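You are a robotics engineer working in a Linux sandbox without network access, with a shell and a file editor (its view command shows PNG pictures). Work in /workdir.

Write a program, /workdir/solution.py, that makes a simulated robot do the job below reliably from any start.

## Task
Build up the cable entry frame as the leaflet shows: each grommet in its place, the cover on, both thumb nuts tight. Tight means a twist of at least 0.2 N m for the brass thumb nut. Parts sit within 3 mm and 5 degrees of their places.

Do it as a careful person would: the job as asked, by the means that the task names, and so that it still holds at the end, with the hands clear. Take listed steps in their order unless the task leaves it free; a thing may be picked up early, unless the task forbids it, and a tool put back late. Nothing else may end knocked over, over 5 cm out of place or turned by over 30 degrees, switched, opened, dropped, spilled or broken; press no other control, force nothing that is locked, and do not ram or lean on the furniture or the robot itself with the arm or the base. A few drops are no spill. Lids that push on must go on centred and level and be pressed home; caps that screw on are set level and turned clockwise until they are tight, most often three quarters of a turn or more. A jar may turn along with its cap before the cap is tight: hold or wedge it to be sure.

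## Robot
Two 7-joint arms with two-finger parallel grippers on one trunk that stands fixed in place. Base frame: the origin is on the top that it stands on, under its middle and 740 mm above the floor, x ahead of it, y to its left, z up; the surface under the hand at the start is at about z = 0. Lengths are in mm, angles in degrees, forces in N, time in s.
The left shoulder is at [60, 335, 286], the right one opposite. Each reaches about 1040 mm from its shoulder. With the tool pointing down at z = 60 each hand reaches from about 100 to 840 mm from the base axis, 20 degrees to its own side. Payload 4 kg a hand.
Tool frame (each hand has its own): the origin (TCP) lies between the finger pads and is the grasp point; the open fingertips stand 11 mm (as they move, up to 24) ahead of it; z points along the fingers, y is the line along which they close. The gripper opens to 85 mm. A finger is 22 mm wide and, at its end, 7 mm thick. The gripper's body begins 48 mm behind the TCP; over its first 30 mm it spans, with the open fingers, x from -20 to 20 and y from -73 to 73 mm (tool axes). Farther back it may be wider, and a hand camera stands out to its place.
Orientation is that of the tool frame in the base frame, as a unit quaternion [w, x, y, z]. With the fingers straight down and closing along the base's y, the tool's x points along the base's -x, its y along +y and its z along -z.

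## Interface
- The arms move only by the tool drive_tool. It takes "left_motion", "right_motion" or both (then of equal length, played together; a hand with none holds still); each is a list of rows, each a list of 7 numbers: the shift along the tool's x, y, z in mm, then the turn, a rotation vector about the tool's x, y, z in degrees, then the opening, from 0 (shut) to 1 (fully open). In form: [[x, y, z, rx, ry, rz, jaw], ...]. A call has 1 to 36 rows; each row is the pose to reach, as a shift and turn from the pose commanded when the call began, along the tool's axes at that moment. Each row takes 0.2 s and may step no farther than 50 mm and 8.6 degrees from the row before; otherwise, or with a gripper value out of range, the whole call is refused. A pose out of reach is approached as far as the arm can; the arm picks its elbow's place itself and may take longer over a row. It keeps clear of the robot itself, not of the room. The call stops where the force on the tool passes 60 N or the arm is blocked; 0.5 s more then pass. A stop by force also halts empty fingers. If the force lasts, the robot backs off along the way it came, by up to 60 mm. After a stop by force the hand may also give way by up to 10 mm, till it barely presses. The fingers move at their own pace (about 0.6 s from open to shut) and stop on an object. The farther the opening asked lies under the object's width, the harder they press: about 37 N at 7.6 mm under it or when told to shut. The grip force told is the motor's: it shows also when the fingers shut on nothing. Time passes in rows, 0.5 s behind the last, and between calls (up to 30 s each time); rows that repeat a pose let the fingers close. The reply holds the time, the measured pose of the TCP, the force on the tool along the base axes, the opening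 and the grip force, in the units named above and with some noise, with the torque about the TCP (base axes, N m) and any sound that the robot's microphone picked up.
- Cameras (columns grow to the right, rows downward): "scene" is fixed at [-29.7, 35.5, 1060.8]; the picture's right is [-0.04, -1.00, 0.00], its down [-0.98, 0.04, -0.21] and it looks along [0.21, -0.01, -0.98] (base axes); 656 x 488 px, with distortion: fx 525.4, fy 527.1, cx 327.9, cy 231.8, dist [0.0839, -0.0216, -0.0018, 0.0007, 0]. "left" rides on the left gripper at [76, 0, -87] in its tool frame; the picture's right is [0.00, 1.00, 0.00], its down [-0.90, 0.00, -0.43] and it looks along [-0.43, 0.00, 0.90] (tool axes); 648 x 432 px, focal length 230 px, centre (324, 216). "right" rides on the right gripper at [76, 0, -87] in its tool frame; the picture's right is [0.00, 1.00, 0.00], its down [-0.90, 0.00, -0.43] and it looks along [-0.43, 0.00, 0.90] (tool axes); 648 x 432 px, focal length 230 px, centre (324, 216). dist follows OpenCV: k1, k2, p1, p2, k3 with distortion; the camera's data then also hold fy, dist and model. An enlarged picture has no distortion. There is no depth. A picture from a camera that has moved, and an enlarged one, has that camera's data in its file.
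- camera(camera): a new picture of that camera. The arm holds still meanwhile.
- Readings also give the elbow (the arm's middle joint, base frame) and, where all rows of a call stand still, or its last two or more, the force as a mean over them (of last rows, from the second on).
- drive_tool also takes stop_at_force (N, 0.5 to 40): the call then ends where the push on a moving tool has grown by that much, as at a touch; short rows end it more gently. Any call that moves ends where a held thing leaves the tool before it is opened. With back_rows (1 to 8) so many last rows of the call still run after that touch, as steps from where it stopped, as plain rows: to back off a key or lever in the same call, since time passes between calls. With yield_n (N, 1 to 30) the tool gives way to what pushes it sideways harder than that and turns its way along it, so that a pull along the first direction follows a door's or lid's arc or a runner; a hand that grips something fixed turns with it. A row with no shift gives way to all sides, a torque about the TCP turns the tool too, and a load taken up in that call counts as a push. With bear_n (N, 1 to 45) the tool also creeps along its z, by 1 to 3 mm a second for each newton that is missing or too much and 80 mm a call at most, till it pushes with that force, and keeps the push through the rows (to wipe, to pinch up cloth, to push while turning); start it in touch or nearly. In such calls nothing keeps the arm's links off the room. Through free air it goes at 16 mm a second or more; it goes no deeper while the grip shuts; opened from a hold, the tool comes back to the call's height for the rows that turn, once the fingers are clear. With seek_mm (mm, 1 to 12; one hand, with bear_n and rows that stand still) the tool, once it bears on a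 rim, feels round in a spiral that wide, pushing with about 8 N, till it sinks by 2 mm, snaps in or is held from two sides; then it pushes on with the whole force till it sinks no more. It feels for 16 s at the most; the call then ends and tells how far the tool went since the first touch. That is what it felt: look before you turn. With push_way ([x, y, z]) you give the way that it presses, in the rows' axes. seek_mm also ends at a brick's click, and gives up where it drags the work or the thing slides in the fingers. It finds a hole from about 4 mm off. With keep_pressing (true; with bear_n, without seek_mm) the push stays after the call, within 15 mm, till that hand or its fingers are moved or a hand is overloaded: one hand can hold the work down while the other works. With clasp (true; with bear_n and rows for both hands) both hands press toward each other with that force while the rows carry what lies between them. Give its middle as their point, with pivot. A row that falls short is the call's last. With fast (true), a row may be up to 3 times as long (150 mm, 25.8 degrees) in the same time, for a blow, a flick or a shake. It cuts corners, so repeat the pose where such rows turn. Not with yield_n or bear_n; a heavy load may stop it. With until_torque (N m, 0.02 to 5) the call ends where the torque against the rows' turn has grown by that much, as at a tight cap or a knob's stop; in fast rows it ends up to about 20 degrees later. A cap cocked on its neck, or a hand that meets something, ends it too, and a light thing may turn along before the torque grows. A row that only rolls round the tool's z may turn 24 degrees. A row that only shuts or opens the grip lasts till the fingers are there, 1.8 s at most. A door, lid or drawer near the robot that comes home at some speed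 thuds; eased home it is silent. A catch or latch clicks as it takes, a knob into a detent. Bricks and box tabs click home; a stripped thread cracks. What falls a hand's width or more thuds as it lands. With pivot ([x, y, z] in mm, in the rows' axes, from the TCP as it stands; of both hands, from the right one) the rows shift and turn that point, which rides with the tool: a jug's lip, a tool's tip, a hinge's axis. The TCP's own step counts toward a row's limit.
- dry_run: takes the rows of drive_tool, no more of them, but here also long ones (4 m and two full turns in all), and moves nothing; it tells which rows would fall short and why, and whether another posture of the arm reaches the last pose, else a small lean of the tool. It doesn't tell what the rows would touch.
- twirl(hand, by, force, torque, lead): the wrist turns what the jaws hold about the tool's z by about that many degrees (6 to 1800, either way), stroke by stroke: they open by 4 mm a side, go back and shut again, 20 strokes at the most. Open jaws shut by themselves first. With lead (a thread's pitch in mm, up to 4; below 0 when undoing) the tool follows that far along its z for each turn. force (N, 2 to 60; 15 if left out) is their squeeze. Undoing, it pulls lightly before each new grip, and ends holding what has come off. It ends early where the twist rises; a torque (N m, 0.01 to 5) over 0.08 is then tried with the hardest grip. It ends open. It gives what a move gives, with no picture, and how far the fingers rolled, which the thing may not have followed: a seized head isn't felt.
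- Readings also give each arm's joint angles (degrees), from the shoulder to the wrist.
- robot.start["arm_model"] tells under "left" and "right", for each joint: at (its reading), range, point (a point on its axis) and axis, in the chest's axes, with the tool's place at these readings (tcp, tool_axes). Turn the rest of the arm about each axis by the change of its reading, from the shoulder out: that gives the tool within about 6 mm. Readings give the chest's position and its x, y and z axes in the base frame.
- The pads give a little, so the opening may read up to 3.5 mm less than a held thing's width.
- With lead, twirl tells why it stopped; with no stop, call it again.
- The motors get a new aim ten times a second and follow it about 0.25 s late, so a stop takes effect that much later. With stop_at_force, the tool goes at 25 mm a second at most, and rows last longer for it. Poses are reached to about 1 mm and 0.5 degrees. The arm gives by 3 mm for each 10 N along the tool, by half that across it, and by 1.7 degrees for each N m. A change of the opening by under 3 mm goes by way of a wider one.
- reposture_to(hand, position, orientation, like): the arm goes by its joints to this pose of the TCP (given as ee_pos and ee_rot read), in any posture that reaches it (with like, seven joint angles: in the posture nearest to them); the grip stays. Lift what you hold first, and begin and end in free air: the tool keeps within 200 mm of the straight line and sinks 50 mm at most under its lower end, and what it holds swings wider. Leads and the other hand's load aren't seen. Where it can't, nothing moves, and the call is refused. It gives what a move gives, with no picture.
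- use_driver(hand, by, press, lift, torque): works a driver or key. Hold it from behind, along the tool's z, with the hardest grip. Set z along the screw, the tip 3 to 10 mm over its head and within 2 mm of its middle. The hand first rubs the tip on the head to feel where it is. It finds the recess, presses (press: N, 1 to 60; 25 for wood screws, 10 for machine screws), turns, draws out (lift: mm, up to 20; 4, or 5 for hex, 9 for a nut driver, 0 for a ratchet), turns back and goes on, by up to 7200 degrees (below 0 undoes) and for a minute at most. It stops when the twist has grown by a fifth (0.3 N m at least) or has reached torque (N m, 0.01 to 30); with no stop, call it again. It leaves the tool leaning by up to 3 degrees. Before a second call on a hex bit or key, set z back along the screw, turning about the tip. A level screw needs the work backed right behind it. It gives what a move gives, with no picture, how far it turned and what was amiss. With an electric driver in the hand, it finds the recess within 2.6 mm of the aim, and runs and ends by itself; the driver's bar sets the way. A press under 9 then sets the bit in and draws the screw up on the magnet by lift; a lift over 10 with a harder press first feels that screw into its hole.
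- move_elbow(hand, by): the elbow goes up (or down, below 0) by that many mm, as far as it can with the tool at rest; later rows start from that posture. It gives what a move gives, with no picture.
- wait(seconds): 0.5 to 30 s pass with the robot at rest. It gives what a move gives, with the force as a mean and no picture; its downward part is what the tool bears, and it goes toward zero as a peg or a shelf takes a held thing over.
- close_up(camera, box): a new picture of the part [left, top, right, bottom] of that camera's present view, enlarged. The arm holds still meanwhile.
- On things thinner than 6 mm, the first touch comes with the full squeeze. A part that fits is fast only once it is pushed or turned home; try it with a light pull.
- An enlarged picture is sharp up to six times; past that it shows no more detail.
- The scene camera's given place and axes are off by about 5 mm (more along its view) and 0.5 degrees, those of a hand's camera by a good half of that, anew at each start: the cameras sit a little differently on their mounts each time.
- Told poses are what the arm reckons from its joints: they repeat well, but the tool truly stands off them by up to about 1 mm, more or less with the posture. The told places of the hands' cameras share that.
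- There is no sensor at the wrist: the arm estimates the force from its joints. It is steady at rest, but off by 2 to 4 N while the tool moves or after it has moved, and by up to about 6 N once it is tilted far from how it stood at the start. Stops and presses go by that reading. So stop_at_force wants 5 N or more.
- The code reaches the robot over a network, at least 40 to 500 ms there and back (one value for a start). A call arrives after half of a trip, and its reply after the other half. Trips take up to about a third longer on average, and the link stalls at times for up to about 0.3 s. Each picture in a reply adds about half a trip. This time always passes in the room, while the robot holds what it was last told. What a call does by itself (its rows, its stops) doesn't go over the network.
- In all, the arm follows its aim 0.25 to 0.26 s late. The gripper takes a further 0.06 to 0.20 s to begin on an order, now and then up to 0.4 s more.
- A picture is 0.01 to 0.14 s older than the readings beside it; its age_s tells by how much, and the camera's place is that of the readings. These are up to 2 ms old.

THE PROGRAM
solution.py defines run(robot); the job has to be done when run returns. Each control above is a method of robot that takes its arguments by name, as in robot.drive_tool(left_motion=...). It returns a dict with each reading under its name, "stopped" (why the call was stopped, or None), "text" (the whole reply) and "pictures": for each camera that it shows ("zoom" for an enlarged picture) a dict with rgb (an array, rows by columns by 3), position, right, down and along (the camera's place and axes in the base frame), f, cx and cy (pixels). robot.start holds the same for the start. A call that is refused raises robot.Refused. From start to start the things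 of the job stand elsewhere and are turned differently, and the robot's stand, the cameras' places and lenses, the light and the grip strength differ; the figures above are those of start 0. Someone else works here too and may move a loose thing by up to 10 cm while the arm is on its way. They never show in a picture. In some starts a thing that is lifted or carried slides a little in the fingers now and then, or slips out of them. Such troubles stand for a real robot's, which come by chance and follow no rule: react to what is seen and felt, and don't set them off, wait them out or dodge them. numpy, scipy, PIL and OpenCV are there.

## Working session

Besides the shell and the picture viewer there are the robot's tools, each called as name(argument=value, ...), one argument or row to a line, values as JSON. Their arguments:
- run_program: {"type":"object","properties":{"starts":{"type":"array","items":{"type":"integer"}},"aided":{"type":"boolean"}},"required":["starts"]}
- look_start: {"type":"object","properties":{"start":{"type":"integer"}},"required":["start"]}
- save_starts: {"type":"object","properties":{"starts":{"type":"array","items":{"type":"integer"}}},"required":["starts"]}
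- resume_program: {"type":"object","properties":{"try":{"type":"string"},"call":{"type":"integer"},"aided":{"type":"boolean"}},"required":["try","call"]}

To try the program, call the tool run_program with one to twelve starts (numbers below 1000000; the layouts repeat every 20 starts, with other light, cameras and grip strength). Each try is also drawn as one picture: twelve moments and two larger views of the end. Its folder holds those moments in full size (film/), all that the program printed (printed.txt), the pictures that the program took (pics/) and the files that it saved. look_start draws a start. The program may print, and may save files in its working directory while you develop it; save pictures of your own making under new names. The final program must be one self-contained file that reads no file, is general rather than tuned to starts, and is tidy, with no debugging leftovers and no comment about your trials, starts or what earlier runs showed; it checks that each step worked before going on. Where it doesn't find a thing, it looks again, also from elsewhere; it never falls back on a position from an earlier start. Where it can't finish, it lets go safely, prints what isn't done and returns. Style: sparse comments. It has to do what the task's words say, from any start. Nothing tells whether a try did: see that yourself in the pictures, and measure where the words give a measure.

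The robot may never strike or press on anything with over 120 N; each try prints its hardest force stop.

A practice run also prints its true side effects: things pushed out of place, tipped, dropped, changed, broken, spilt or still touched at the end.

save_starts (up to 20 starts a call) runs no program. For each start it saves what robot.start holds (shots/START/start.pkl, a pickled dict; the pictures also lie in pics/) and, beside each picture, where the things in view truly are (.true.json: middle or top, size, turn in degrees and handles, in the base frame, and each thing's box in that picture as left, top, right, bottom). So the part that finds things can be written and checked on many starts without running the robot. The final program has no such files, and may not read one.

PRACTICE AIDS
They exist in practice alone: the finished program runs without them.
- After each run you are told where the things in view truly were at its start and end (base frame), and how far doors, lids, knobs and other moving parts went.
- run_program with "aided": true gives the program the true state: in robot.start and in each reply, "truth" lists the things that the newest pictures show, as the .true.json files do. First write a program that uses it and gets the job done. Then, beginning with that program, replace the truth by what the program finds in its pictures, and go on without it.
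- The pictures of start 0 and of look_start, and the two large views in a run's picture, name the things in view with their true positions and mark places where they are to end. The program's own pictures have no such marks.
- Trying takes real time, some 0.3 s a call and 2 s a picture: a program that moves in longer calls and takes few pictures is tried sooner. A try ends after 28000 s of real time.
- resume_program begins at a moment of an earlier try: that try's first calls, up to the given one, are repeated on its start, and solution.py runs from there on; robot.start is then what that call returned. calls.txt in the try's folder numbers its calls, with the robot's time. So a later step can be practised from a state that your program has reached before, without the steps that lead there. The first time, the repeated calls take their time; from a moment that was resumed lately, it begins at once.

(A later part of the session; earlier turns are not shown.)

run_program(
  starts=[144,145,146,147,148,149,150,151,152,153,154,155],
)

```text
start 144: the program ran to its end; ended at 980 s after 477 calls; force stops 0; side effects: none; picture: runs/031_start144/film.png
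truly, at the start (base frame, mm): grey grommet middle [152.0, 86.0, 12.0], turned 71.0 degrees; blue grommet middle [157.0, 448.0, 12.0], turned -1.0 degrees; black grommet middle [444.0, 451.0, 12.0], turned -67.0 degrees; grey grommet middle [207.0, 395.0, 12.0], turned 36.0 degrees; red grommet middle [226.0, 59.0, 12.0], turned -127.0 degrees; green grommet middle [232.0, 193.0, 12.0], turned -168.0 degrees; red grommet middle [184.0, -32.0, 12.0], turned -14.0 degrees; grey grommet middle [412.0, 67.0, 12.0], turned -64.0 degrees; blue grommet middle [430.0, -195.0, 12.0], turned -173.0 degrees; black grommet middle [138.0, -261.0, 12.0], turned 169.0 degrees; frame cover middle [491.0, 368.0, 7.0], turned 179.0 degrees; brass thumb nut middle [309.0, -182.0, 12.0], turned -9.0 degrees; brass thumb nut middle [415.0, -84.0, 8.0], turned -142.0 degrees; leaflet middle [564.0, 100.0, 133.0], turned -86.0 degrees; white parts tray middle [310.0, 325.0, 6.0], turned -90.0 degrees; white parts tray middle [310.0, -145.0, 6.0], turned -90.0 degrees
truly, at the end (base frame, mm): grey grommet middle [310.0, 64.0, 44.0], turned 90.0 degrees; blue grommet middle [310.0, 64.0, 67.0], turned 90.0 degrees; black grommet middle [310.0, 90.0, 44.0], turned -90.0 degrees; grey grommet middle [310.0, 90.0, 67.0], turned 90.0 degrees; red grommet middle [310.0, 38.0, 44.0], turned -90.0 degrees; green grommet middle [310.0, 142.0, 67.0], turned -90.0 degrees; red grommet middle [310.0, 116.0, 67.0], turned -90.0 degrees; grey grommet middle [310.0, 142.0, 44.0], turned -90.0 degrees; blue grommet middle [310.0, 116.0, 44.0], turned -90.0 degrees; black grommet middle [310.0, 38.0, 67.0], turned 90.0 degrees; frame cover middle [310.0, 90.0, 85.0], turned 90.0 degrees; brass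 thumb nut middle [310.0, 15.0, 99.0], turned 11.0 degrees; brass thumb nut middle [310.0, 165.0, 99.0], turned -73.0 degrees; white parts tray middle [310.0, 325.0, 6.0], turned -90.0 degrees; notebook middle [605.0, 510.0, 7.0], turned 6.0 degrees; clear cover middle [340.0, -840.0, 23.0], turned -90.0 degrees
The leaflet shows, from the mark on: bottom row grey blue black grey red - top row green red grey blue black
Done: all grommets are in place, the cover is on and both nuts are tight.

start 145: the program ran to its end; ended at 879 s after 419 calls; force stops 0; side effects: none; picture: runs/031_start145/film.png
truly, at the start (base frame, mm): grey grommet middle [191.0, -7.0, 12.0], turned -88.0 degrees; blue grommet middle [396.0, -32.0, 12.0], turned 61.0 degrees; black grommet middle [234.0, -15.0, 12.0], turned 39.0 degrees; grey grommet middle [388.0, 36.0, 12.0], turned -126.0 degrees; red grommet middle [381.0, -423.0, 12.0], turned -90.0 degrees; green grommet middle [297.0, 231.0, 16.0], turned 103.0 degrees; red grommet middle [123.0, 201.0, 12.0], turned 25.0 degrees; grey grommet middle [486.0, 185.0, 12.0], turned -45.0 degrees; blue grommet middle [381.0, -144.0, 12.0], turned -47.0 degrees; black grommet middle [176.0, -297.0, 12.0], turned 107.0 degrees; frame cover middle [435.0, 209.0, 7.0], turned -96.0 degrees; brass thumb nut middle [431.0, -144.0, 8.0], turned -54.0 degrees; brass thumb nut middle [225.0, -321.0, 10.0], turned -108.0 degrees; leaflet middle [604.0, -85.0, 133.0], turned -85.0 degrees; white parts tray middle [305.0, -290.0, 6.0], turned -89.0 degrees; white parts tray middle [310.0, 175.0, 6.0], turned -90.0 degrees
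truly, at the end (base frame, mm): grey grommet middle [310.0, -86.0, 44.0], turned -90.0 degrees; blue grommet middle [310.0, -34.0, 44.0], turned 90.0 degrees; black grommet middle [310.0, -60.0, 44.0], turned 90.0 degrees; grey grommet middle [310.0, -8.0, 44.0], turned -90.0 degrees; red grommet middle [310.0, -34.0, 67.0], turned -90.0 degrees; green grommet middle [310.0, -8.0, 67.0], turned 90.0 degrees; red grommet middle [310.0, -112.0, 44.0], turned 90.0 degrees; grey grommet middle [310.0, -60.0, 67.0], turned -90.0 degrees; blue grommet middle [310.0, -86.0, 67.0], turned -90.0 degrees; black grommet middle [310.0, -112.0, 67.0], turned 90.0 degrees; frame cover middle [310.0, -61.0, 85.0], turned -90.0 degrees; brass thumb nut middle [310.0, 15.0, 99.0], turned 80.0 degrees; brass thumb nut middle [310.0, -135.0, 99.0], turned -92.0 degrees; white parts tray middle [305.0, -290.0, 6.0], turned -89.0 degrees
The leaflet shows, from the mark on: bottom row grey blue black grey red - top row green red grey blue black
Done: all grommets are in place, the cover is on and both nuts are tight.

start 146: the program ran to its end; ended at 808 s after 429 calls; force stops 0; side effects: none; picture: runs/031_start146/film.png
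truly, at the start (base frame, mm): grey grommet middle [390.0, -52.0, 12.0], turned -35.0 degrees; blue grommet middle [113.0, 165.0, 12.0], turned 23.0 degrees; black grommet middle [184.0, 44.0, 12.0], turned 106.0 degrees; grey grommet middle [375.0, 115.0, 12.0], turned -145.0 degrees; red grommet middle [147.0, -168.0, 16.0], turned 82.0 degrees; green grommet middle [171.0, 171.0, 12.0], turned 38.0 degrees; red grommet middle [355.0, 50.0, 12.0], turned 17.0 degrees; grey grommet middle [222.0, 234.0, 16.0], turned 41.0 degrees; blue grommet middle [232.0, -358.0, 12.0], turned 26.0 degrees; black grommet middle [312.0, -7.0, 12.0], turned 79.0 degrees; frame cover middle [367.0, 299.0, 7.0], turned -91.0 degrees; brass thumb nut middle [393.0, -189.0, 8.0], turned -118.0 degrees; brass thumb nut middle [325.0, -77.0, 8.0], turned -72.0 degrees; leaflet middle [546.0, -60.0, 133.0], turned -83.0 degrees; white parts tray middle [260.0, 275.0, 6.0], turned -90.0 degrees; white parts tray middle [138.0, -153.0, 6.0], turned -114.0 degrees
truly, at the end (base frame, mm): grey grommet middle [260.0, 92.0, 44.0], turned -90.0 degrees; blue grommet middle [260.0, 66.0, 44.0], turned 90.0 degrees; black grommet middle [260.0, 40.0, 44.0], turned 90.0 degrees; grey grommet middle [260.0, 14.0, 44.0], turned -90.0 degrees; red grommet middle [260.0, -12.0, 44.0], turned 90.0 degrees; green grommet middle [260.0, 92.0, 67.0], turned 90.0 degrees; red grommet middle [260.0, 66.0, 67.0], turned -90.0 degrees; grey grommet middle [260.0, 40.0, 67.0], turned 90.0 degrees; blue grommet middle [260.0, 14.0, 67.0], turned 90.0 degrees; black grommet middle [260.0, -12.0, 67.0], turned 90.0 degrees; frame cover middle [260.0, 40.0, 85.0], turned -90.0 degrees; brass thumb nut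 middle [260.0, -35.0, 99.0], turned -81.0 degrees; brass thumb nut middle [260.0, 115.0, 99.0], turned 29.0 degrees; white parts tray middle [260.0, 275.0, 6.0], turned -90.0 degrees; notebook middle [555.0, 460.0, 7.0], turned 6.0 degrees
The leaflet shows, from the mark on: bottom row grey blue black grey red - top row green red grey blue black
Done: all grommets are in place, the cover is on and both nuts are tight.

start 147: the program ran to its end; ended at 865 s after 473 calls; force stops 0; side effects: none; picture: runs/031_start147/film.png
truly, at the start (base frame, mm): grey grommet middle [322.0, -50.0, 12.0], turned 87.0 degrees; blue grommet middle [368.0, 85.0, 12.0], turned 9.0 degrees; black grommet middle [187.0, 379.0, 12.0], turned -59.0 degrees; grey grommet middle [363.0, 21.0, 12.0], turned 64.0 degrees; red grommet middle [368.0, -298.0, 12.0], turned -88.0 degrees; green grommet middle [370.0, -76.0, 12.0], turned 179.0 degrees; red grommet middle [221.0, 190.0, 16.0], turned -115.0 degrees; blue grommet middle [159.0, -47.0, 12.0], turned -27.0 degrees; black grommet middle [171.0, 42.0, 12.0], turned 123.0 degrees; frame cover middle [397.0, 250.0, 7.0], turned 103.0 degrees; brass thumb nut middle [304.0, 32.0, 9.0], turned -166.0 degrees; brass thumb nut middle [138.0, -206.0, 8.0], turned 9.0 degrees; leaflet middle [530.0, -100.0, 133.0], turned -96.0 degrees; white parts tray middle [260.0, -245.0, 6.0], turned -90.0 degrees; white parts tray middle [263.0, 216.0, 6.0], turned -100.0 degrees
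truly, at the end (base frame, mm): grey grommet middle [260.0, -10.0, 67.0], turned 90.0 degrees; blue grommet middle [260.0, -36.0, 67.0], turned 90.0 degrees; black grommet middle [260.0, -62.0, 67.0], turned -90.0 degrees; grey grommet middle [260.0, 42.0, 44.0], turned 90.0 degrees; red grommet middle [260.0, -62.0, 44.0], turned -90.0 degrees; green grommet middle [260.0, 42.0, 67.0], turned -90.0 degrees; red grommet middle [260.0, 16.0, 67.0], turned -90.0 degrees; grey grommet middle [260.0, -36.0, 44.0], turned -90.0 degrees; blue grommet middle [260.0, 16.0, 44.0], turned -90.0 degrees; black grommet middle [260.0, -10.0, 44.0], turned 90.0 degrees; frame cover middle [260.0, -10.0, 85.0], turned 90.0 degrees; brass thumb nut middle [260.0, -85.0, 99.0], turned -142.0 degrees; brass thumb nut middle [260.0, 65.0, 99.0], turned 88.0 degrees; notebook middle [555.0, 410.0, 7.0], turned 6.0 degrees; white parts tray middle [260.0, -245.0, 6.0], turned -90.0 degrees; white parts tray middle [263.0, 216.0, 6.0], turned -100.0 degrees
The leaflet shows, from the mark on: bottom row grey blue black grey red - top row green red grey blue black
Looking again: the red grommet is not where it was seen
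Done: all grommets are in place, the cover is on and both nuts are tight.

start 148: the program ran to its end; ended at 916 s after 424 calls; force stops 0; side effects: none; picture: runs/031_start148/film.png
truly, at the start (base frame, mm): grey grommet middle [361.0, -39.0, 12.0], turned 150.0 degrees; blue grommet middle [197.0, 97.0, 12.0], turned 29.0 degrees; black grommet middle [435.0, 126.0, 12.0], turned -166.0 degrees; grey grommet middle [140.0, 95.0, 12.0], turned -136.0 degrees; red grommet middle [418.0, -19.0, 12.0], turned 59.0 degrees; green grommet middle [398.0, 431.0, 12.0], turned -83.0 degrees; red grommet middle [449.0, 339.0, 12.0], turned 63.0 degrees; grey grommet middle [295.0, 267.0, 16.0], turned -78.0 degrees; blue grommet middle [394.0, 46.0, 12.0], turned -140.0 degrees; black grommet middle [387.0, -153.0, 12.0], turned -82.0 degrees; frame cover middle [508.0, 251.0, 7.0], turned -167.0 degrees; brass thumb nut middle [184.0, -314.0, 8.0], turned 139.0 degrees; brass thumb nut middle [244.0, -131.0, 12.0], turned -87.0 degrees; leaflet middle [593.0, -59.0, 133.0], turned -82.0 degrees; white parts tray middle [248.0, -177.0, 6.0], turned -100.0 degrees; white parts tray middle [327.0, 270.0, 6.0], turned -91.0 degrees
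truly, at the end (base frame, mm): grey grommet middle [310.0, 40.0, 67.0], turned 90.0 degrees; blue grommet middle [310.0, 14.0, 67.0], turned 90.0 degrees; black grommet middle [310.0, -12.0, 67.0], turned -90.0 degrees; red grommet middle [310.0, -12.0, 44.0], turned 90.0 degrees; green grommet middle [310.0, 92.0, 67.0], turned 90.0 degrees; red grommet middle [310.0, 66.0, 67.0], turned 90.0 degrees; grey grommet middle [310.0, 14.0, 44.0], turned -90.0 degrees; blue grommet middle [310.0, 66.0, 44.0], turned -90.0 degrees; black grommet middle [310.0, 40.0, 44.0], turned -90.0 degrees; frame cover middle [310.0, 40.0, 85.0], turned 90.0 degrees; brass thumb nut middle [310.0, -35.0, 99.0], turned 164.0 degrees; white parts tray middle [327.0, 270.0, 6.0], turned -91.0 degrees; notebook middle [605.0, 460.0, 7.0], turned 6.0 degrees
The leaflet shows, from the mark on: bottom row grey blue black grey red - top row green red grey blue black
Looking again: the red grommet is not where it was seen
Done: all grommets are in place, the cover is on and both nuts are tight.

start 149: the program ran to its end; ended at 917 s after 493 calls; force stops 0; side effects: none; picture: runs/031_start149/film.png
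truly, at the start (base frame, mm): grey grommet middle [361.0, 83.0, 12.0], turned 24.0 degrees; blue grommet middle [360.0, 200.0, 12.0], turned 49.0 degrees; black grommet middle [176.0, -51.0, 12.0], turned 11.0 degrees; grey grommet middle [81.0, 154.0, 12.0], turned -86.0 degrees; red grommet middle [392.0, -253.0, 12.0], turned 8.0 degrees; green grommet middle [142.0, 73.0, 12.0], turned 57.0 degrees; red grommet middle [160.0, 359.0, 12.0], turned -163.0 degrees; blue grommet middle [109.0, -209.0, 12.0], turned -122.0 degrees; black grommet middle [345.0, -6.0, 12.0], turned -175.0 degrees; frame cover middle [424.0, 353.0, 7.0], turned -91.0 degrees; brass thumb nut middle [313.0, -133.0, 12.0], turned 90.0 degrees; brass thumb nut middle [141.0, -110.0, 8.0], turned 116.0 degrees; leaflet middle [531.0, 11.0, 133.0], turned -85.0 degrees; notebook middle [555.0, 460.0, 7.0], turned 6.0 degrees; white parts tray middle [260.0, -195.0, 6.0], turned -90.0 degrees; white parts tray middle [260.0, 275.0, 6.0], turned -90.0 degrees
truly, at the end (base frame, mm): grey grommet middle [260.0, 92.0, 44.0], turned 90.0 degrees; blue grommet middle [260.0, 66.0, 44.0], turned 90.0 degrees; black grommet middle [260.0, -12.0, 67.0], turned 90.0 degrees; grey grommet middle [260.0, 14.0, 44.0], turned -90.0 degrees; red grommet middle [260.0, -12.0, 44.0], turned 90.0 degrees; green grommet middle [260.0, 92.0, 67.0], turned 90.0 degrees; red grommet middle [260.0, 66.0, 67.0], turned -90.0 degrees; grey grommet middle [260.0, 40.0, 67.0], turned -90.0 degrees; blue grommet middle [260.0, 14.0, 67.0], turned 90.0 degrees; black grommet middle [260.0, 40.0, 44.0], turned 90.0 degrees; frame cover middle [260.0, 40.0, 85.0], turned -90.0 degrees; brass thumb nut middle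 [260.0, -35.0, 99.0], turned -135.0 degrees; brass thumb nut middle [260.0, 115.0, 99.0], turned -115.0 degrees; white parts tray middle [260.0, 275.0, 6.0], turned -90.0 degrees; notebook middle [555.0, 460.0, 7.0], turned 6.0 degrees
The leaflet shows, from the mark on: bottom row grey blue black grey red - top row green red grey blue black
Done: all grommets are in place, the cover is on and both nuts are tight.

start 150: the program ran to its end; ended at 728 s after 397 calls; force stops 0; side effects: none; picture: runs/031_start150/film.png
truly, at the start (base frame, mm): grey grommet middle [112.0, -168.0, 12.0], turned -161.0 degrees; blue grommet middle [196.0, 89.0, 12.0], turned 16.0 degrees; black grommet middle [436.0, 306.0, 12.0], turned -86.0 degrees; grey grommet middle [106.0, 235.0, 12.0], turned -155.0 degrees; red grommet middle [187.0, -267.0, 12.0], turned -133.0 degrees; green grommet middle [335.0, 111.0, 12.0], turned -176.0 degrees; red grommet middle [130.0, 133.0, 12.0], turned -48.0 degrees; grey grommet middle [401.0, 427.0, 12.0], turned -14.0 degrees; blue grommet middle [390.0, -197.0, 12.0], turned -80.0 degrees; black grommet middle [317.0, -59.0, 16.0], turned 141.0 degrees; frame cover middle [375.0, 303.0, 7.0], turned -89.0 degrees; brass thumb nut middle [335.0, 35.0, 8.0], turned 153.0 degrees; brass thumb nut middle [136.0, -67.0, 8.0], turned -152.0 degrees; leaflet middle [539.0, -4.0, 133.0], turned -96.0 degrees; white parts tray middle [276.0, -125.0, 6.0], turned -88.0 degrees; white parts tray middle [260.0, 325.0, 6.0], turned -90.0 degrees
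truly, at the end (base frame, mm): grey grommet middle [260.0, 64.0, 44.0], turned -90.0 degrees; blue grommet middle [260.0, 116.0, 44.0], turned 90.0 degrees; black grommet middle [260.0, 90.0, 44.0], turned -90.0 degrees; grey grommet middle [260.0, 90.0, 67.0], turned 90.0 degrees; red grommet middle [260.0, 116.0, 67.0], turned 90.0 degrees; green grommet middle [260.0, 142.0, 67.0], turned 90.0 degrees; red grommet middle [260.0, 38.0, 44.0], turned -90.0 degrees; grey grommet middle [260.0, 142.0, 44.0], turned -90.0 degrees; blue grommet middle [260.0, 64.0, 67.0], turned -90.0 degrees; black grommet middle [260.0, 38.0, 67.0], turned 90.0 degrees; frame cover middle [260.0, 90.0, 85.0], turned -90.0 degrees; brass thumb nut middle [260.0, 165.0, 99.0], turned 177.0 degrees; brass thumb nut middle [260.0, 15.0, 99.0], turned -48.0 degrees; white parts tray middle [260.0, 325.0, 6.0], turned -90.0 degrees; notebook middle [555.0, 510.0, 7.0], turned 6.0 degrees; clear cover middle [290.0, -840.0, 23.0], turned -90.0 degrees
The leaflet shows, from the mark on: bottom row grey blue black grey red - top row green red grey blue black
Done: all grommets are in place, the cover is on and both nuts are tight.

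start 151: the program ran to its end; ended at 918 s after 464 calls; force stops 0; side effects: none; picture: runs/031_start151/film.png
truly, at the start (base frame, mm): grey grommet middle [221.0, -95.0, 12.0], turned -69.0 degrees; blue grommet middle [200.0, 386.0, 12.0], turned -131.0 degrees; black grommet middle [116.0, 245.0, 12.0], turned 48.0 degrees; grey grommet middle [381.0, 136.0, 12.0], turned 32.0 degrees; red grommet middle [353.0, -72.0, 16.0], turned 27.0 degrees; green grommet middle [444.0, 279.0, 12.0], turned -34.0 degrees; red grommet middle [220.0, 187.0, 12.0], turned 52.0 degrees; grey grommet middle [381.0, 199.0, 12.0], turned -142.0 degrees; blue grommet middle [177.0, 265.0, 12.0], turned 56.0 degrees; black grommet middle [405.0, 66.0, 12.0], turned 95.0 degrees; frame cover middle [288.0, 579.0, 7.0], turned -158.0 degrees; brass thumb nut middle [426.0, 157.0, 8.0], turned -91.0 degrees; brass thumb nut middle [187.0, 135.0, 8.0], turned 47.0 degrees; leaflet middle [586.0, 61.0, 133.0], turned -94.0 degrees; white parts tray middle [350.0, -71.0, 6.0], turned -77.0 degrees; white parts tray middle [310.0, 425.0, 6.0], turned -90.0 degrees
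truly, at the end (base frame, mm): grey grommet middle [310.0, 190.0, 67.0], turned -90.0 degrees; blue grommet middle [310.0, 216.0, 44.0], turned -90.0 degrees; black grommet middle [310.0, 138.0, 67.0], turned -90.0 degrees; grey grommet middle [310.0, 242.0, 44.0], turned 90.0 degrees; red grommet middle [310.0, 216.0, 67.0], turned 90.0 degrees; green grommet middle [310.0, 242.0, 67.0], turned -90.0 degrees; red grommet middle [310.0, 138.0, 44.0], turned 90.0 degrees; grey grommet middle [310.0, 164.0, 44.0], turned -90.0 degrees; blue grommet middle [310.0, 164.0, 67.0], turned 90.0 degrees; black grommet middle [310.0, 190.0, 44.0], turned 90.0 degrees; frame cover middle [311.0, 190.0, 85.0], turned 90.0 degrees; brass thumb nut middle [310.0, 265.0, 99.0], turned 72.0 degrees; brass thumb nut middle [310.0, 115.0, 99.0], turned 87.0 degrees; white parts tray middle [310.0, 425.0, 6.0], turned -90.0 degrees; clear cover middle [340.0, -740.0, 23.0], turned -90.0 degrees
The leaflet shows, from the mark on: bottom row grey blue black grey red - top row green red grey blue black
Looking again: the right hand stopped: stopped in row 2 (right hand): the arm was blocked (arm near the robot's body); the commanded pose is now the measured one
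Done: all grommets are in place, the cover is on and both nuts are tight.

start 152: the program ran to its end; ended at 1198 s after 598 calls; force stops 0; side effects: none; picture: runs/031_start152/film.png
truly, at the start (base frame, mm): grey grommet middle [351.0, 32.0, 12.0], turned 162.0 degrees; blue grommet middle [143.0, -140.0, 12.0], turned -53.0 degrees; black grommet middle [381.0, 361.0, 12.0], turned 59.0 degrees; grey grommet middle [49.0, 246.0, 12.0], turned -156.0 degrees; red grommet middle [465.0, -273.0, 12.0], turned 148.0 degrees; green grommet middle [380.0, 141.0, 12.0], turned -59.0 degrees; red grommet middle [423.0, 85.0, 12.0], turned -133.0 degrees; grey grommet middle [172.0, -65.0, 12.0], turned -95.0 degrees; blue grommet middle [363.0, 97.0, 12.0], turned -89.0 degrees; black grommet middle [374.0, -328.0, 12.0], turned 163.0 degrees; frame cover middle [315.0, 436.0, 7.0], turned -8.0 degrees; brass thumb nut middle [168.0, 8.0, 8.0], turned -153.0 degrees; brass thumb nut middle [306.0, 81.0, 9.0], turned -43.0 degrees; leaflet middle [561.0, -23.0, 133.0], turned -92.0 degrees; white parts tray middle [260.0, 275.0, 6.0], turned -90.0 degrees; white parts tray middle [260.0, -195.0, 6.0], turned -90.0 degrees
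truly, at the end (base frame, mm): grey grommet middle [260.0, 40.0, 67.0], turned 90.0 degrees; blue grommet middle [260.0, 14.0, 67.0], turned -90.0 degrees; black grommet middle [260.0, -12.0, 67.0], turned 90.0 degrees; grey grommet middle [260.0, 14.0, 44.0], turned 90.0 degrees; red grommet middle [260.0, 66.0, 67.0], turned -90.0 degrees; green grommet middle [260.0, 92.0, 67.0], turned -90.0 degrees; red grommet middle [260.0, -12.0, 44.0], turned -90.0 degrees; grey grommet middle [260.0, 92.0, 44.0], turned -90.0 degrees; blue grommet middle [260.0, 66.0, 44.0], turned -90.0 degrees; black grommet middle [260.0, 40.0, 44.0], turned -90.0 degrees; frame cover middle [260.0, 39.0, 85.0], turned -90.0 degrees; brass thumb nut middle [260.0, 115.0, 99.0], turned -17.0 degrees; brass thumb nut middle [260.0, -35.0, 99.0], turned -12.0 degrees; white parts tray middle [260.0, 275.0, 6.0], turned -90.0 degrees; notebook middle [555.0, 460.0, 7.0], turned 6.0 degrees
The leaflet shows, from the mark on: bottom row grey blue black grey red - top row green red grey blue black
Looking again: the grey grommet is not where it was seen
Looking again: the right hand stopped: stopped in row 13 (right hand): the held thing left the tool; the commanded pose is now the measured one
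Looking again: nothing is seen of: grey grommet
Looking again: nothing is seen of: grey grommet
Looking again: nothing is seen of: grey grommet
Done: all grommets are in place, the cover is on and both nuts are tight.

start 153: the program ran to its end; ended at 1409 s after 669 calls; force stops 0; side effects: none; picture: runs/031_start153/film.png
truly, at the start (base frame, mm): grey grommet middle [370.0, -117.0, 16.0], turned -1.0 degrees; blue grommet middle [202.0, 103.0, 12.0], turned 63.0 degrees; black grommet middle [385.0, 261.0, 12.0], turned -110.0 degrees; grey grommet middle [249.0, 300.0, 16.0], turned -161.0 degrees; red grommet middle [200.0, 36.0, 12.0], turned -132.0 degrees; green grommet middle [140.0, 99.0, 12.0], turned -150.0 degrees; red grommet middle [466.0, 303.0, 12.0], turned -122.0 degrees; grey grommet middle [398.0, 147.0, 12.0], turned 66.0 degrees; blue grommet middle [253.0, 153.0, 12.0], turned -40.0 degrees; black grommet middle [161.0, -163.0, 12.0], turned 104.0 degrees; frame cover middle [427.0, 451.0, 7.0], turned 117.0 degrees; brass thumb nut middle [369.0, 71.0, 8.0], turned -99.0 degrees; brass thumb nut middle [440.0, -5.0, 8.0], turned 147.0 degrees; leaflet middle [585.0, 8.0, 133.0], turned -89.0 degrees; white parts tray middle [324.0, -159.0, 6.0], turned -85.0 degrees; white parts tray middle [215.0, 349.0, 6.0], turned -92.0 degrees
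truly, at the end (base frame, mm): grey grommet middle [310.0, 64.0, 44.0], turned -90.0 degrees; blue grommet middle [310.0, 116.0, 44.0], turned 90.0 degrees; black grommet middle [310.0, 90.0, 44.0], turned -90.0 degrees; grey grommet middle [310.0, 90.0, 67.0], turned -90.0 degrees; red grommet middle [310.0, 38.0, 44.0], turned -90.0 degrees; green grommet middle [310.0, 142.0, 67.0], turned -90.0 degrees; red grommet middle [310.0, 116.0, 67.0], turned 90.0 degrees; grey grommet middle [310.0, 142.0, 44.0], turned 90.0 degrees; blue grommet middle [310.0, 64.0, 67.0], turned -90.0 degrees; black grommet middle [310.0, 38.0, 67.0], turned 90.0 degrees; frame cover middle [310.0, 90.0, 85.0], turned 90.0 degrees; brass thumb nut middle [310.0, 165.0, 99.0], turned -31.0 degrees; brass thumb nut middle [463.0, -102.0, 8.0], turned 145.0 degrees; white parts tray middle [215.0, 349.0, 6.0], turned -92.0 degrees; notebook middle [605.0, 510.0, 7.0], turned 6.0 degrees; clear cover middle [340.0, -840.0, 23.0], turned -90.0 degrees
The leaflet shows, from the mark on: bottom row grey blue black grey red - top row green red grey blue black
Looking again: the nut is not where it was seen
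Looking again: the left hand stopped: it fell short of its goal
Looking again: the left hand stopped: it fell short of its goal
Looking again: the left hand stopped: it fell short of its goal
Looking again: the left hand stopped: it fell short of its goal
Looking again: the left hand stopped: it fell short of its goal
Looking again: the left hand stopped: it fell short of its goal
Looking again: the left hand stopped: it fell short of its goal
Looking again: the left hand stopped: it fell short of its goal
Looking again: the left hand stopped: it fell short of its goal
Looking again: the left hand stopped: it fell short of its goal
Looking again: the left hand stopped: it fell short of its goal
Looking again: the left hand stopped: it fell short of its goal
Looking again: the left hand stopped: it fell short of its goal
Looking again: the left hand stopped: it fell short of its goal
Looking again: the left hand stopped: it fell short of its goal
Not done, still to be fitted: nut

start 154: the program ran to its end; ended at 887 s after 482 calls; force stops 0; side effects: none; picture: runs/031_start154/film.png
truly, at the start (base frame, mm): grey grommet middle [317.0, -367.0, 16.0], turned 66.0 degrees; blue grommet middle [371.0, 234.0, 12.0], turned -84.0 degrees; black grommet middle [154.0, -138.0, 12.0], turned -41.0 degrees; grey grommet middle [152.0, -78.0, 12.0], turned 169.0 degrees; red grommet middle [111.0, -250.0, 12.0], turned 115.0 degrees; green grommet middle [277.0, 300.0, 12.0], turned 121.0 degrees; red grommet middle [354.0, -189.0, 12.0], turned -7.0 degrees; grey grommet middle [150.0, 128.0, 12.0], turned 59.0 degrees; blue grommet middle [205.0, -98.0, 12.0], turned -118.0 degrees; black grommet middle [297.0, -424.0, 16.0], turned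 103.0 degrees; frame cover middle [378.0, 83.0, 7.0], turned 82.0 degrees; brass thumb nut middle [189.0, -303.0, 10.0], turned 152.0 degrees; brass thumb nut middle [401.0, -446.0, 8.0], turned -162.0 degrees; leaflet middle [555.0, -179.0, 133.0], turned -88.0 degrees; white parts tray middle [264.0, -355.0, 6.0], turned -97.0 degrees
truly, at the end (base frame, mm): grey grommet middle [260.0, -136.0, 44.0], turned 90.0 degrees; blue grommet middle [260.0, -84.0, 44.0], turned -90.0 degrees; black grommet middle [260.0, -110.0, 44.0], turned -90.0 degrees; grey grommet middle [260.0, -58.0, 44.0], turned 90.0 degrees; red grommet middle [260.0, -84.0, 67.0], turned 90.0 degrees; green grommet middle [260.0, -58.0, 67.0], turned 90.0 degrees; red grommet middle [260.0, -162.0, 44.0], turned -90.0 degrees; grey grommet middle [260.0, -110.0, 67.0], turned 90.0 degrees; blue grommet middle [260.0, -136.0, 67.0], turned -90.0 degrees; black grommet middle [260.0, -162.0, 67.0], turned 90.0 degrees; frame cover middle [260.0, -110.0, 85.0], turned 90.0 degrees; brass thumb nut middle [260.0, -185.0, 99.0], turned -161.0 degrees; brass thumb nut middle [260.0, -35.0, 99.0], turned -25.0 degrees; white parts tray middle [264.0, -355.0, 6.0], turned -97.0 degrees
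The leaflet shows, from the mark on: bottom row grey blue black grey red - top row green red grey blue black
Looking again: the grey grommet is not where it was seen
Looking again: the right hand stopped: stopped in row 12 (right hand): the held thing left the tool; the commanded pose is now the measured one
Done: all grommets are in place, the cover is on and both nuts are tight.

start 155: the program ran to its end; ended at 830 s after 412 calls; force stops 0; side effects: none; picture: runs/031_start155/film.png
truly, at the start (base frame, mm): grey grommet middle [222.0, -363.0, 12.0], turned 59.0 degrees; blue grommet middle [194.0, 417.0, 12.0], turned -64.0 degrees; black grommet middle [395.0, 149.0, 12.0], turned -46.0 degrees; grey grommet middle [319.0, 213.0, 16.0], turned -91.0 degrees; red grommet middle [366.0, -173.0, 16.0], turned 90.0 degrees; green grommet middle [78.0, 203.0, 12.0], turned -127.0 degrees; red grommet middle [213.0, 79.0, 12.0], turned -175.0 degrees; grey grommet middle [206.0, 171.0, 12.0], turned -173.0 degrees; blue grommet middle [179.0, -33.0, 12.0], turned 136.0 degrees; black grommet middle [174.0, -90.0, 12.0], turned -127.0 degrees; frame cover middle [420.0, 278.0, 7.0], turned -83.0 degrees; brass thumb nut middle [419.0, 63.0, 8.0], turned 126.0 degrees; brass thumb nut middle [417.0, -9.0, 8.0], turned 141.0 degrees; leaflet middle [591.0, -84.0, 133.0], turned -86.0 degrees; white parts tray middle [310.0, -195.0, 6.0], turned -90.0 degrees; white parts tray middle [310.0, 275.0, 6.0], turned -90.0 degrees
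truly, at the end (base frame, mm): grey grommet middle [310.0, 40.0, 67.0], turned 90.0 degrees; blue grommet middle [310.0, 14.0, 67.0], turned 90.0 degrees; black grommet middle [310.0, -12.0, 67.0], turned -90.0 degrees; grey grommet middle [310.0, 92.0, 44.0], turned -90.0 degrees; red grommet middle [310.0, 66.0, 67.0], turned 90.0 degrees; green grommet middle [310.0, 92.0, 67.0], turned 90.0 degrees; red grommet middle [310.0, -12.0, 44.0], turned 90.0 degrees; grey grommet middle [310.0, 14.0, 44.0], turned -90.0 degrees; blue grommet middle [310.0, 66.0, 44.0], turned 90.0 degrees; black grommet middle [310.0, 40.0, 44.0], turned -90.0 degrees; frame cover middle [310.0, 40.0, 85.0], turned -90.0 degrees; brass thumb nut middle [310.0, 115.0, 99.0], turned -92.0 degrees; brass thumb nut middle [310.0, -35.0, 99.0], turned 132.0 degrees; white parts tray middle [310.0, 275.0, 6.0], turned -90.0 degrees; notebook middle [605.0, 460.0, 7.0], turned 6.0 degrees
The leaflet shows, from the mark on: bottom row grey blue black grey red - top row green red grey blue black
Done: all grommets are in place, the cover is on and both nuts are tight.
```

```bash
cd /workdir && ls runs/031_start153 && cat runs/031_start153/calls.txt | tail -150 | cut -c1-220
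```

```text
calls.txt
film
film.png
pics
printed.txt
solution.py
520 1044.6 s drive_tool
521 1044.9 s close_up
522 1045.2 s close_up
523 1069.0 s dry_run
524 1072.4 s drive_tool
525 1072.7 s dry_run
526 1076.5 s drive_tool
527 1077.6 s drive_tool
528 1077.8 s dry_run
529 1081.6 s drive_tool
530 1081.8 s close_up
531 1082.1 s close_up
532 1082.6 s dry_run
533 1085.4 s drive_tool
534 1085.6 s close_up
535 1086.0 s close_up
536 1086.3 s dry_run
537 1088.1 s drive_tool
538 1088.4 s dry_run
539 1090.2 s drive_tool
540 1090.4 s close_up
541 1090.8 s close_up
542 1091.2 s dry_run
543 1093.9 s drive_tool
544 1094.1 s close_up
545 1094.5 s close_up
546 1117.7 s dry_run
547 1121.0 s drive_tool
548 1121.3 s dry_run
549 1125.1 s drive_tool
550 1126.1 s drive_tool
551 1126.3 s dry_run
552 1130.1 s drive_tool
553 1130.4 s close_up
554 1130.7 s close_up
555 1131.0 s dry_run
556 1133.8 s drive_tool
557 1134.1 s close_up
558 1134.4 s close_up
559 1134.8 s dry_run
560 1136.6 s drive_tool
561 1136.8 s dry_run
562 1138.6 s drive_tool
563 1138.8 s close_up
564 1139.1 s close_up
565 1139.5 s dry_run
566 1142.5 s drive_tool
567 1142.7 s close_up
568 1143.1 s close_up
569 1173.1 s dry_run
570 1176.4 s drive_tool
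571 1176.7 s dry_run
572 1180.6 s drive_tool
573 1181.6 s drive_tool
574 1181.8 s dry_run
575 1185.4 s drive_tool
576 1185.7 s close_up
577 1186.1 s close_up
578 1186.4 s dry_run
579 1189.2 s drive_tool
580 1189.4 s close_up
581 1189.8 s close_up
582 1190.2 s dry_run
583 1191.9 s drive_tool
584 1192.2 s dry_run
585 1193.9 s drive_tool
586 1194.2 s close_up
587 1194.5 s close_up
588 1195.0 s dry_run
589 1197.9 s drive_tool
590 1198.1 s close_up
591 1198.5 s close_up
592 1225.4 s dry_run
593 1228.6 s drive_tool
594 1229.0 s dry_run
595 1232.5 s drive_tool
596 1233.6 s drive_tool
597 1233.8 s dry_run
598 1237.4 s drive_tool
599 1237.6 s close_up
600 1238.1 s close_up
601 1238.5 s dry_run
602 1241.2 s drive_tool
603 1241.5 s close_up
604 1241.8 s close_up
605 1242.2 s dry_run
606 1244.0 s drive_tool
607 1244.2 s dry_run
608 1246.2 s drive_tool
609 1246.4 s close_up
610 1246.8 s close_up
611 1247.2 s dry_run
612 1250.1 s drive_tool
613 1250.4 s close_up
614 1250.7 s close_up
615 1279.0 s dry_run
616 1282.1 s drive_tool
617 1282.4 s dry_run
618 1286.1 s drive_tool
619 1287.1 s drive_tool
620 1287.4 s dry_run
621 1291.2 s drive_tool
622 1291.4 s close_up
623 1291.8 s close_up
624 1292.2 s dry_run
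625 1294.9 s drive_tool
626 1295.2 s close_up
627 1295.6 s close_up
628 1296.0 s dry_run
629 1298.0 s drive_tool
630 1298.2 s dry_run
631 1300.2 s drive_tool
632 1300.5 s close_up
633 1300.9 s close_up
634 1301.2 s dry_run
635 1304.2 s drive_tool
636 1304.4 s close_up
637 1304.7 s close_up
638 1333.3 s dry_run
639 1336.5 s drive_tool
640 1336.7 s dry_run
641 1340.6 s drive_tool
642 1341.6 s drive_tool
643 1341.8 s dry_run
644 1345.6 s drive_tool
645 1345.8 s close_up
646 1346.2 s close_up
647 1346.6 s dry_run
648 1349.6 s drive_tool
649 1349.8 s close_up
650 1350.1 s close_up
651 1350.5 s dry_run
652 1352.2 s drive_tool
653 1352.5 s dry_run
654 1354.2 s drive_tool
655 1354.5 s close_up
656 1354.8 s close_up
657 1355.2 s dry_run
658 1358.1 s drive_tool
659 1358.3 s close_up
660 1358.7 s close_up
661 1385.2 s dry_run
662 1388.3 s drive_tool
663 1388.6 s dry_run
664 1392.9 s drive_tool
665 1394.8 s drive_tool
666 1395.7 s drive_tool
667 1403.7 s reposture_to
668 1403.9 s dry_run
669 1408.8 s drive_tool
```

View /workdir/runs/031_start153/film.png

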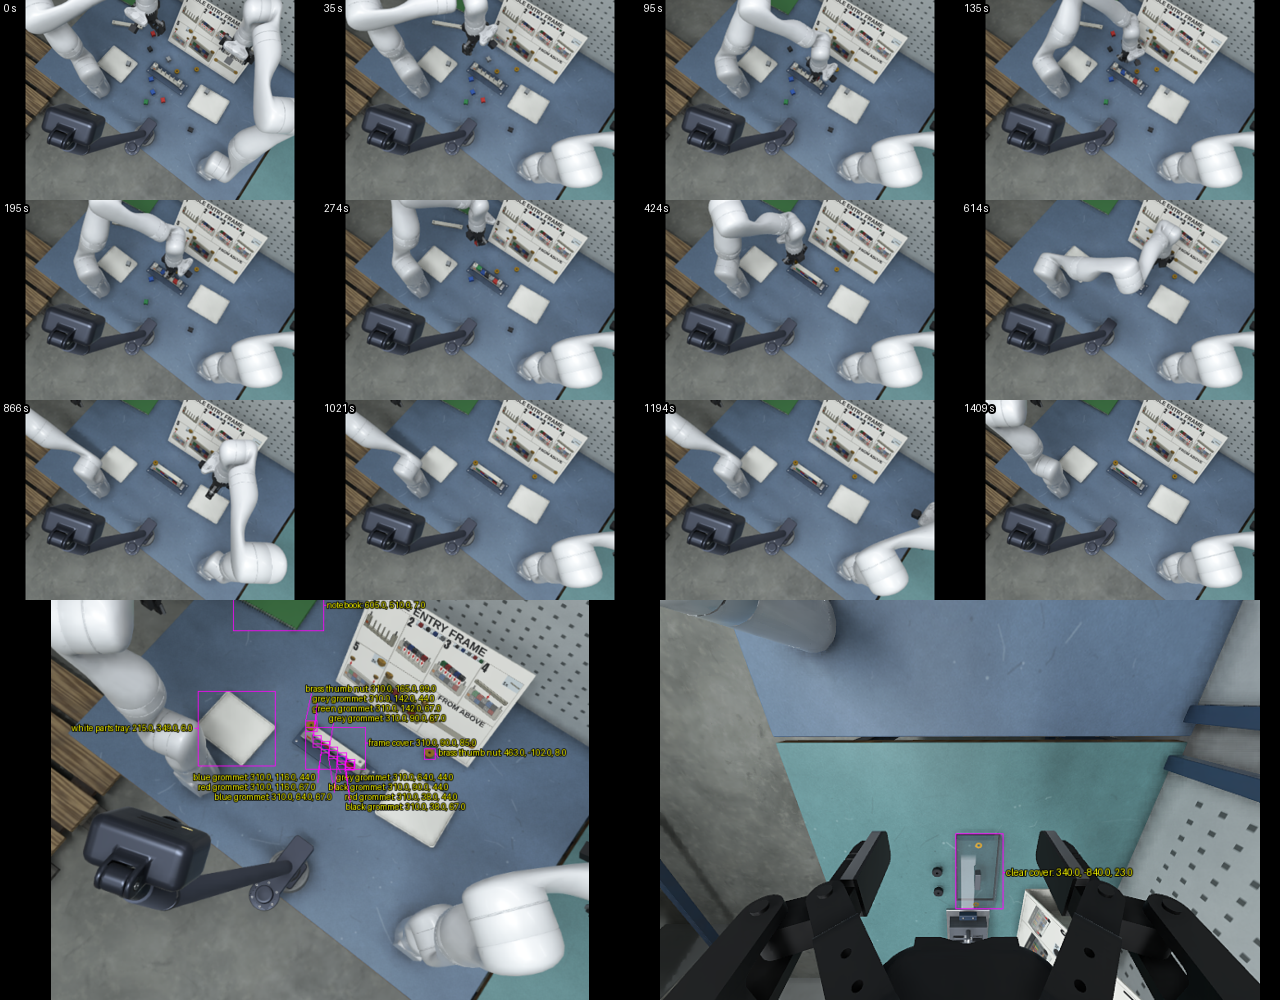

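```bash
cd /workdir && cat src/40_arm*
```

```text
# ---------------------------------------------------------------- arms

DOWN = pose(turn=(0, 180, 0))
NUT_START = 125.0
EASY_JOINTS = (0, 20, 0, 85, 0, 80)
MOUNT = pose((76.3, 0, -86.8), (0, -25.47, 0)) @ at(yaw=90)


class Trouble(Exception):
    pass


def hand_pose(position, yaw):
    """Fingers down; at yaw 0 the camera is on the side of the trunk."""
    return at(*position, yaw) @ DOWN


def heading(T):
    """The share of a tool's orientation that is a turn about the vertical."""
    return np.degrees(np.arctan2(-T[1, 0] - T[0, 1], T[1, 1] - T[0, 0]))


def lean_of(T):
    return turn_of(at(yaw=-heading(T)) @ T @ DOWN)


class Arm:
    def __init__(self, robot, name):
        self.robot, self.name = robot, name
        self.side = 1 if name == "left" else -1
        joint = robot.start["arm_model"][name]["point"]
        self.shoulder = np.add(robot.start["chest position"], [*joint[0][:2], joint[1][2]])
        self.mount = MOUNT
        self.read(robot.start)
        self.aim, self.jaw, self.lag = self.tool, self.opening, 0.0
        self.home, self.home_joints = at(z=50) @ self.tool, np.r_[EASY_JOINTS, self.joints[6]]

    def read(self, reply):
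        w, *xyz = reply[self.name + "_ee_rot"]
        self.tool = pose(reply[self.name + "_ee_pos"], Rotation.from_quat([*xyz, w]).as_rotvec(degrees=True))
        self.opening = reply[self.name + "_opening"]
        self.joints = np.array(reply[self.name + "_joint angles"])
        self.stopped = reply["stopped"]

    def easy_yaw(self, position):
        """The yaw at which the wrist stands in the middle of its range."""
        x, y = np.subtract(position[:2], self.shoulder[:2])
        return np.degrees(np.arctan2(y, x)) + self.side * 168

    def wrist(self, T):
        """Where the wrist stands from the shoulder at a tool pose."""
        return T[:3, 3] - 310 * T[:3, 2] - self.shoulder

    def bend(self, T):
        """How far the wrist bends down at a tool pose, with the elbow up."""
        wrist = self.wrist(T)
        span = np.clip(norm(wrist), 110, 734)
        forearm = np.arccos((span ** 2 + 314 ** 2 - 421 ** 2) / (628 * span)) - np.arcsin(unit(wrist)[2])
        return np.degrees(np.arctan2(-T[2, 2], T[:2, 2] @ unit(wrist[:2])) - forearm)

    def wind(self, T):
        return wrap(heading(T) - self.easy_yaw(T[:3, 3]))

    def path(self, goals, step=45.0, start=None):
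        """Poses through the goals, with a halt at each, turning the way that the wrist allows."""
        poses, here = [], self.aim if start is None else start
        yaw = heading(here)
        middle = self.easy_yaw(here[:3, 3]) - self.side * self.joints[6]
        yaw = middle + wrap(yaw - middle)
        for goal in goals:
            near = yaw + wrap(heading(goal) - yaw)
            far = self.easy_yaw(goal[:3, 3]) + self.wind(goal)
            end = near if abs(near - yaw) < 15 else far
            a, b = np.r_[here[:3, 3], yaw, lean_of(here)], np.r_[goal[:3, 3], end, lean_of(goal)]
            n = int(max(1, np.ceil(norm((b - a)[:3]) / step), np.ceil((abs(b - a)[3] + norm((b - a)[4:])) / 8)))
            leg = [at(*v[:4]) @ pose(turn=v[4:]) @ DOWN for v in np.linspace(a, b, n + 1)[1:]]
            poses += leg + leg[-1:] * (n > 1 and goal is not goals[-1])
            here, yaw = goal, end
        return poses

    def reaches(self, goals):
        poses = self.path(goals)
        rows = self.rows(poses, self.jaw)[::-(len(poses) // 30 + 1)][::-1]
        try:
            reply = self.robot.dry_run(**{self.name + "_motion": rows})
        except self.robot.Refused:
            return False
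        return not any("fall short" in key for key in reply)

    def rows(self, poses, jaw):
        rows, before = [], np.zeros(3)
        for T in poses:
            step = inv(self.aim) @ T
            turn = turn_of(step)
            turn = min((turn + k * 360 * unit(turn) for k in (0, -1, 1)), key=lambda t: norm(t - before))
            rows.append([float(v) for v in (*step[:3, 3], *turn, np.clip(jaw / 85, 0, 1))])
            before = turn
        return rows

    def after(self, reply, goal):
        """Takes in the reply to a move; tells whether the tool got to its goal."""
        self.read(reply)
        off = inv(goal) @ self.tool
        self.lag = max(norm(off[:3, 3]), 2 * norm(turn_of(off)))
        self.aim = self.tool if self.stopped or self.lag > 2 else goal @ pose(0.4 * off[:3, 3], 0.4 * turn_of(off))
        return not self.stopped and self.lag < 6

    def drive(self, poses, **options):
        reply = self.robot.drive_tool(**{self.name + "_motion": self.rows(poses, self.jaw)}, **options)
        return self.after(reply, poses[-1])

    def follow(self, poses, **options):
        for part in np.array_split(np.array(poses), -(-len(poses) // 22)):
            there = self.drive(part, **options)
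            if not (there or self.stopped or options) and self.lag < 28:
                there = self.drive(self.path([part[-1]], 20))
            if not there:
                return False
        return True

    def go(self, *goals, jaw=None, step=45.0, **options):
        self.jaw = self.jaw if jaw is None else jaw
        poses = self.path(goals or [self.aim], step)
        return self.follow(poses + poses[-1:], **options)

    def settle(self, goal, within, **options):
        """Moves to a pose and takes out what the joints' friction leaves of the error."""
        there = self.go(goal, step=30, **options)
        for _ in range(4):
            off = inv(goal) @ self.tool
            if not there or (norm(off[:2, 3]) < within and norm(turn_of(off)) < within):
                break
            self.aim = self.tool
            there = self.go(goal)
        return there

    def roll(self, angle, start, **options):
        """Turns the tool about its own z from a pose close by."""
        turns = np.linspace(0, angle, int(abs(angle) / 24) + 2)
        return self.follow([start @ at(yaw=turn) for turn in turns], **options)

    def resists(self, torque):
        """Whether what lies between the fingers stands up to a slow twist with the hardest grip."""
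        self.read(self.robot.twirl(hand=self.name, by=24, force=60, torque=torque))
        self.aim, self.jaw = self.tool, self.opening
        return any(sign in (self.stopped or "") for sign in ("twist at the wrist rose", "turns too hard"))

    def flipped(self):
        return self.joints[5] < 0

    def unwind(self):
        """Takes an arm that has wound itself up back to an easy posture; tells whether it did."""
        if not self.flipped() and abs(self.joints[5]) < 114 and np.abs(self.joints - self.home_joints)[:6].max() < 100:
            return False
        *xyz, w = Rotation.from_matrix(self.home[:3, :3]).as_quat().tolist()
        goal = dict(position=self.home[:3, 3].tolist(), orientation=[w, *xyz], like=self.home_joints.tolist())
        top = at(z=self.home[2, 3] - self.aim[2, 3]) @ self.aim
        for start in (top, hand_pose(top[:3, 3], heading(top)), hand_pose(self.home[:3, 3], heading(top))):
            self.go(start, step=30)
            if self.tool[2, 3] > 280:
                with suppress(self.robot.Refused):
                    return self.after(self.robot.reposture_to(hand=self.name, **goal), self.home)
        return False

    def check(self, done):
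        if not done:
            raise Trouble(f"the {self.name} hand stopped: {self.stopped or 'it fell short of its goal'}")

    def look(self, points=None, margin=10.0, most=6.0):
        """A picture, enlarged on these points if any are given."""
        if points is None:
            picture = self.robot.camera(camera=self.name)["pictures"][self.name]
        else:
            whole = self.robot.start["pictures"][self.name]
            size = np.array(whole["rgb"].shape[1::-1])
            local = apply(inv(self.tool @ self.mount), points)
            uv = [whole["cx"], whole["cy"]] + whole["f"] * local[:, :2] / np.maximum(local[:, 2:], 20)
            edge = margin * whole["f"] / max(20, local[:, 2].min())
            low, high = np.maximum(uv.min(axis=0) - edge, 0), np.minimum(uv.max(axis=0) + edge, size)
            span = np.ceil(np.clip(((high - low) / size).max(), 1 / most, 1) * 216) / 216 * size
            corner = np.round(np.clip((low + high - span) / 2, 0, size - span))
            window = [int(round(v)) for v in (*corner, *(corner + span))]
            picture = self.robot.close_up(camera=self.name, box=window)["pictures"]["zoom"]
        axes = Rotation.from_matrix(np.c_[picture["right"], picture["down"], picture["along"]]).as_matrix()
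        tool = self.tool.copy()
        tool[:3, :3] = axes @ MOUNT[:3, :3].T
        return View(picture, tool, self.mount, self.opening)
```

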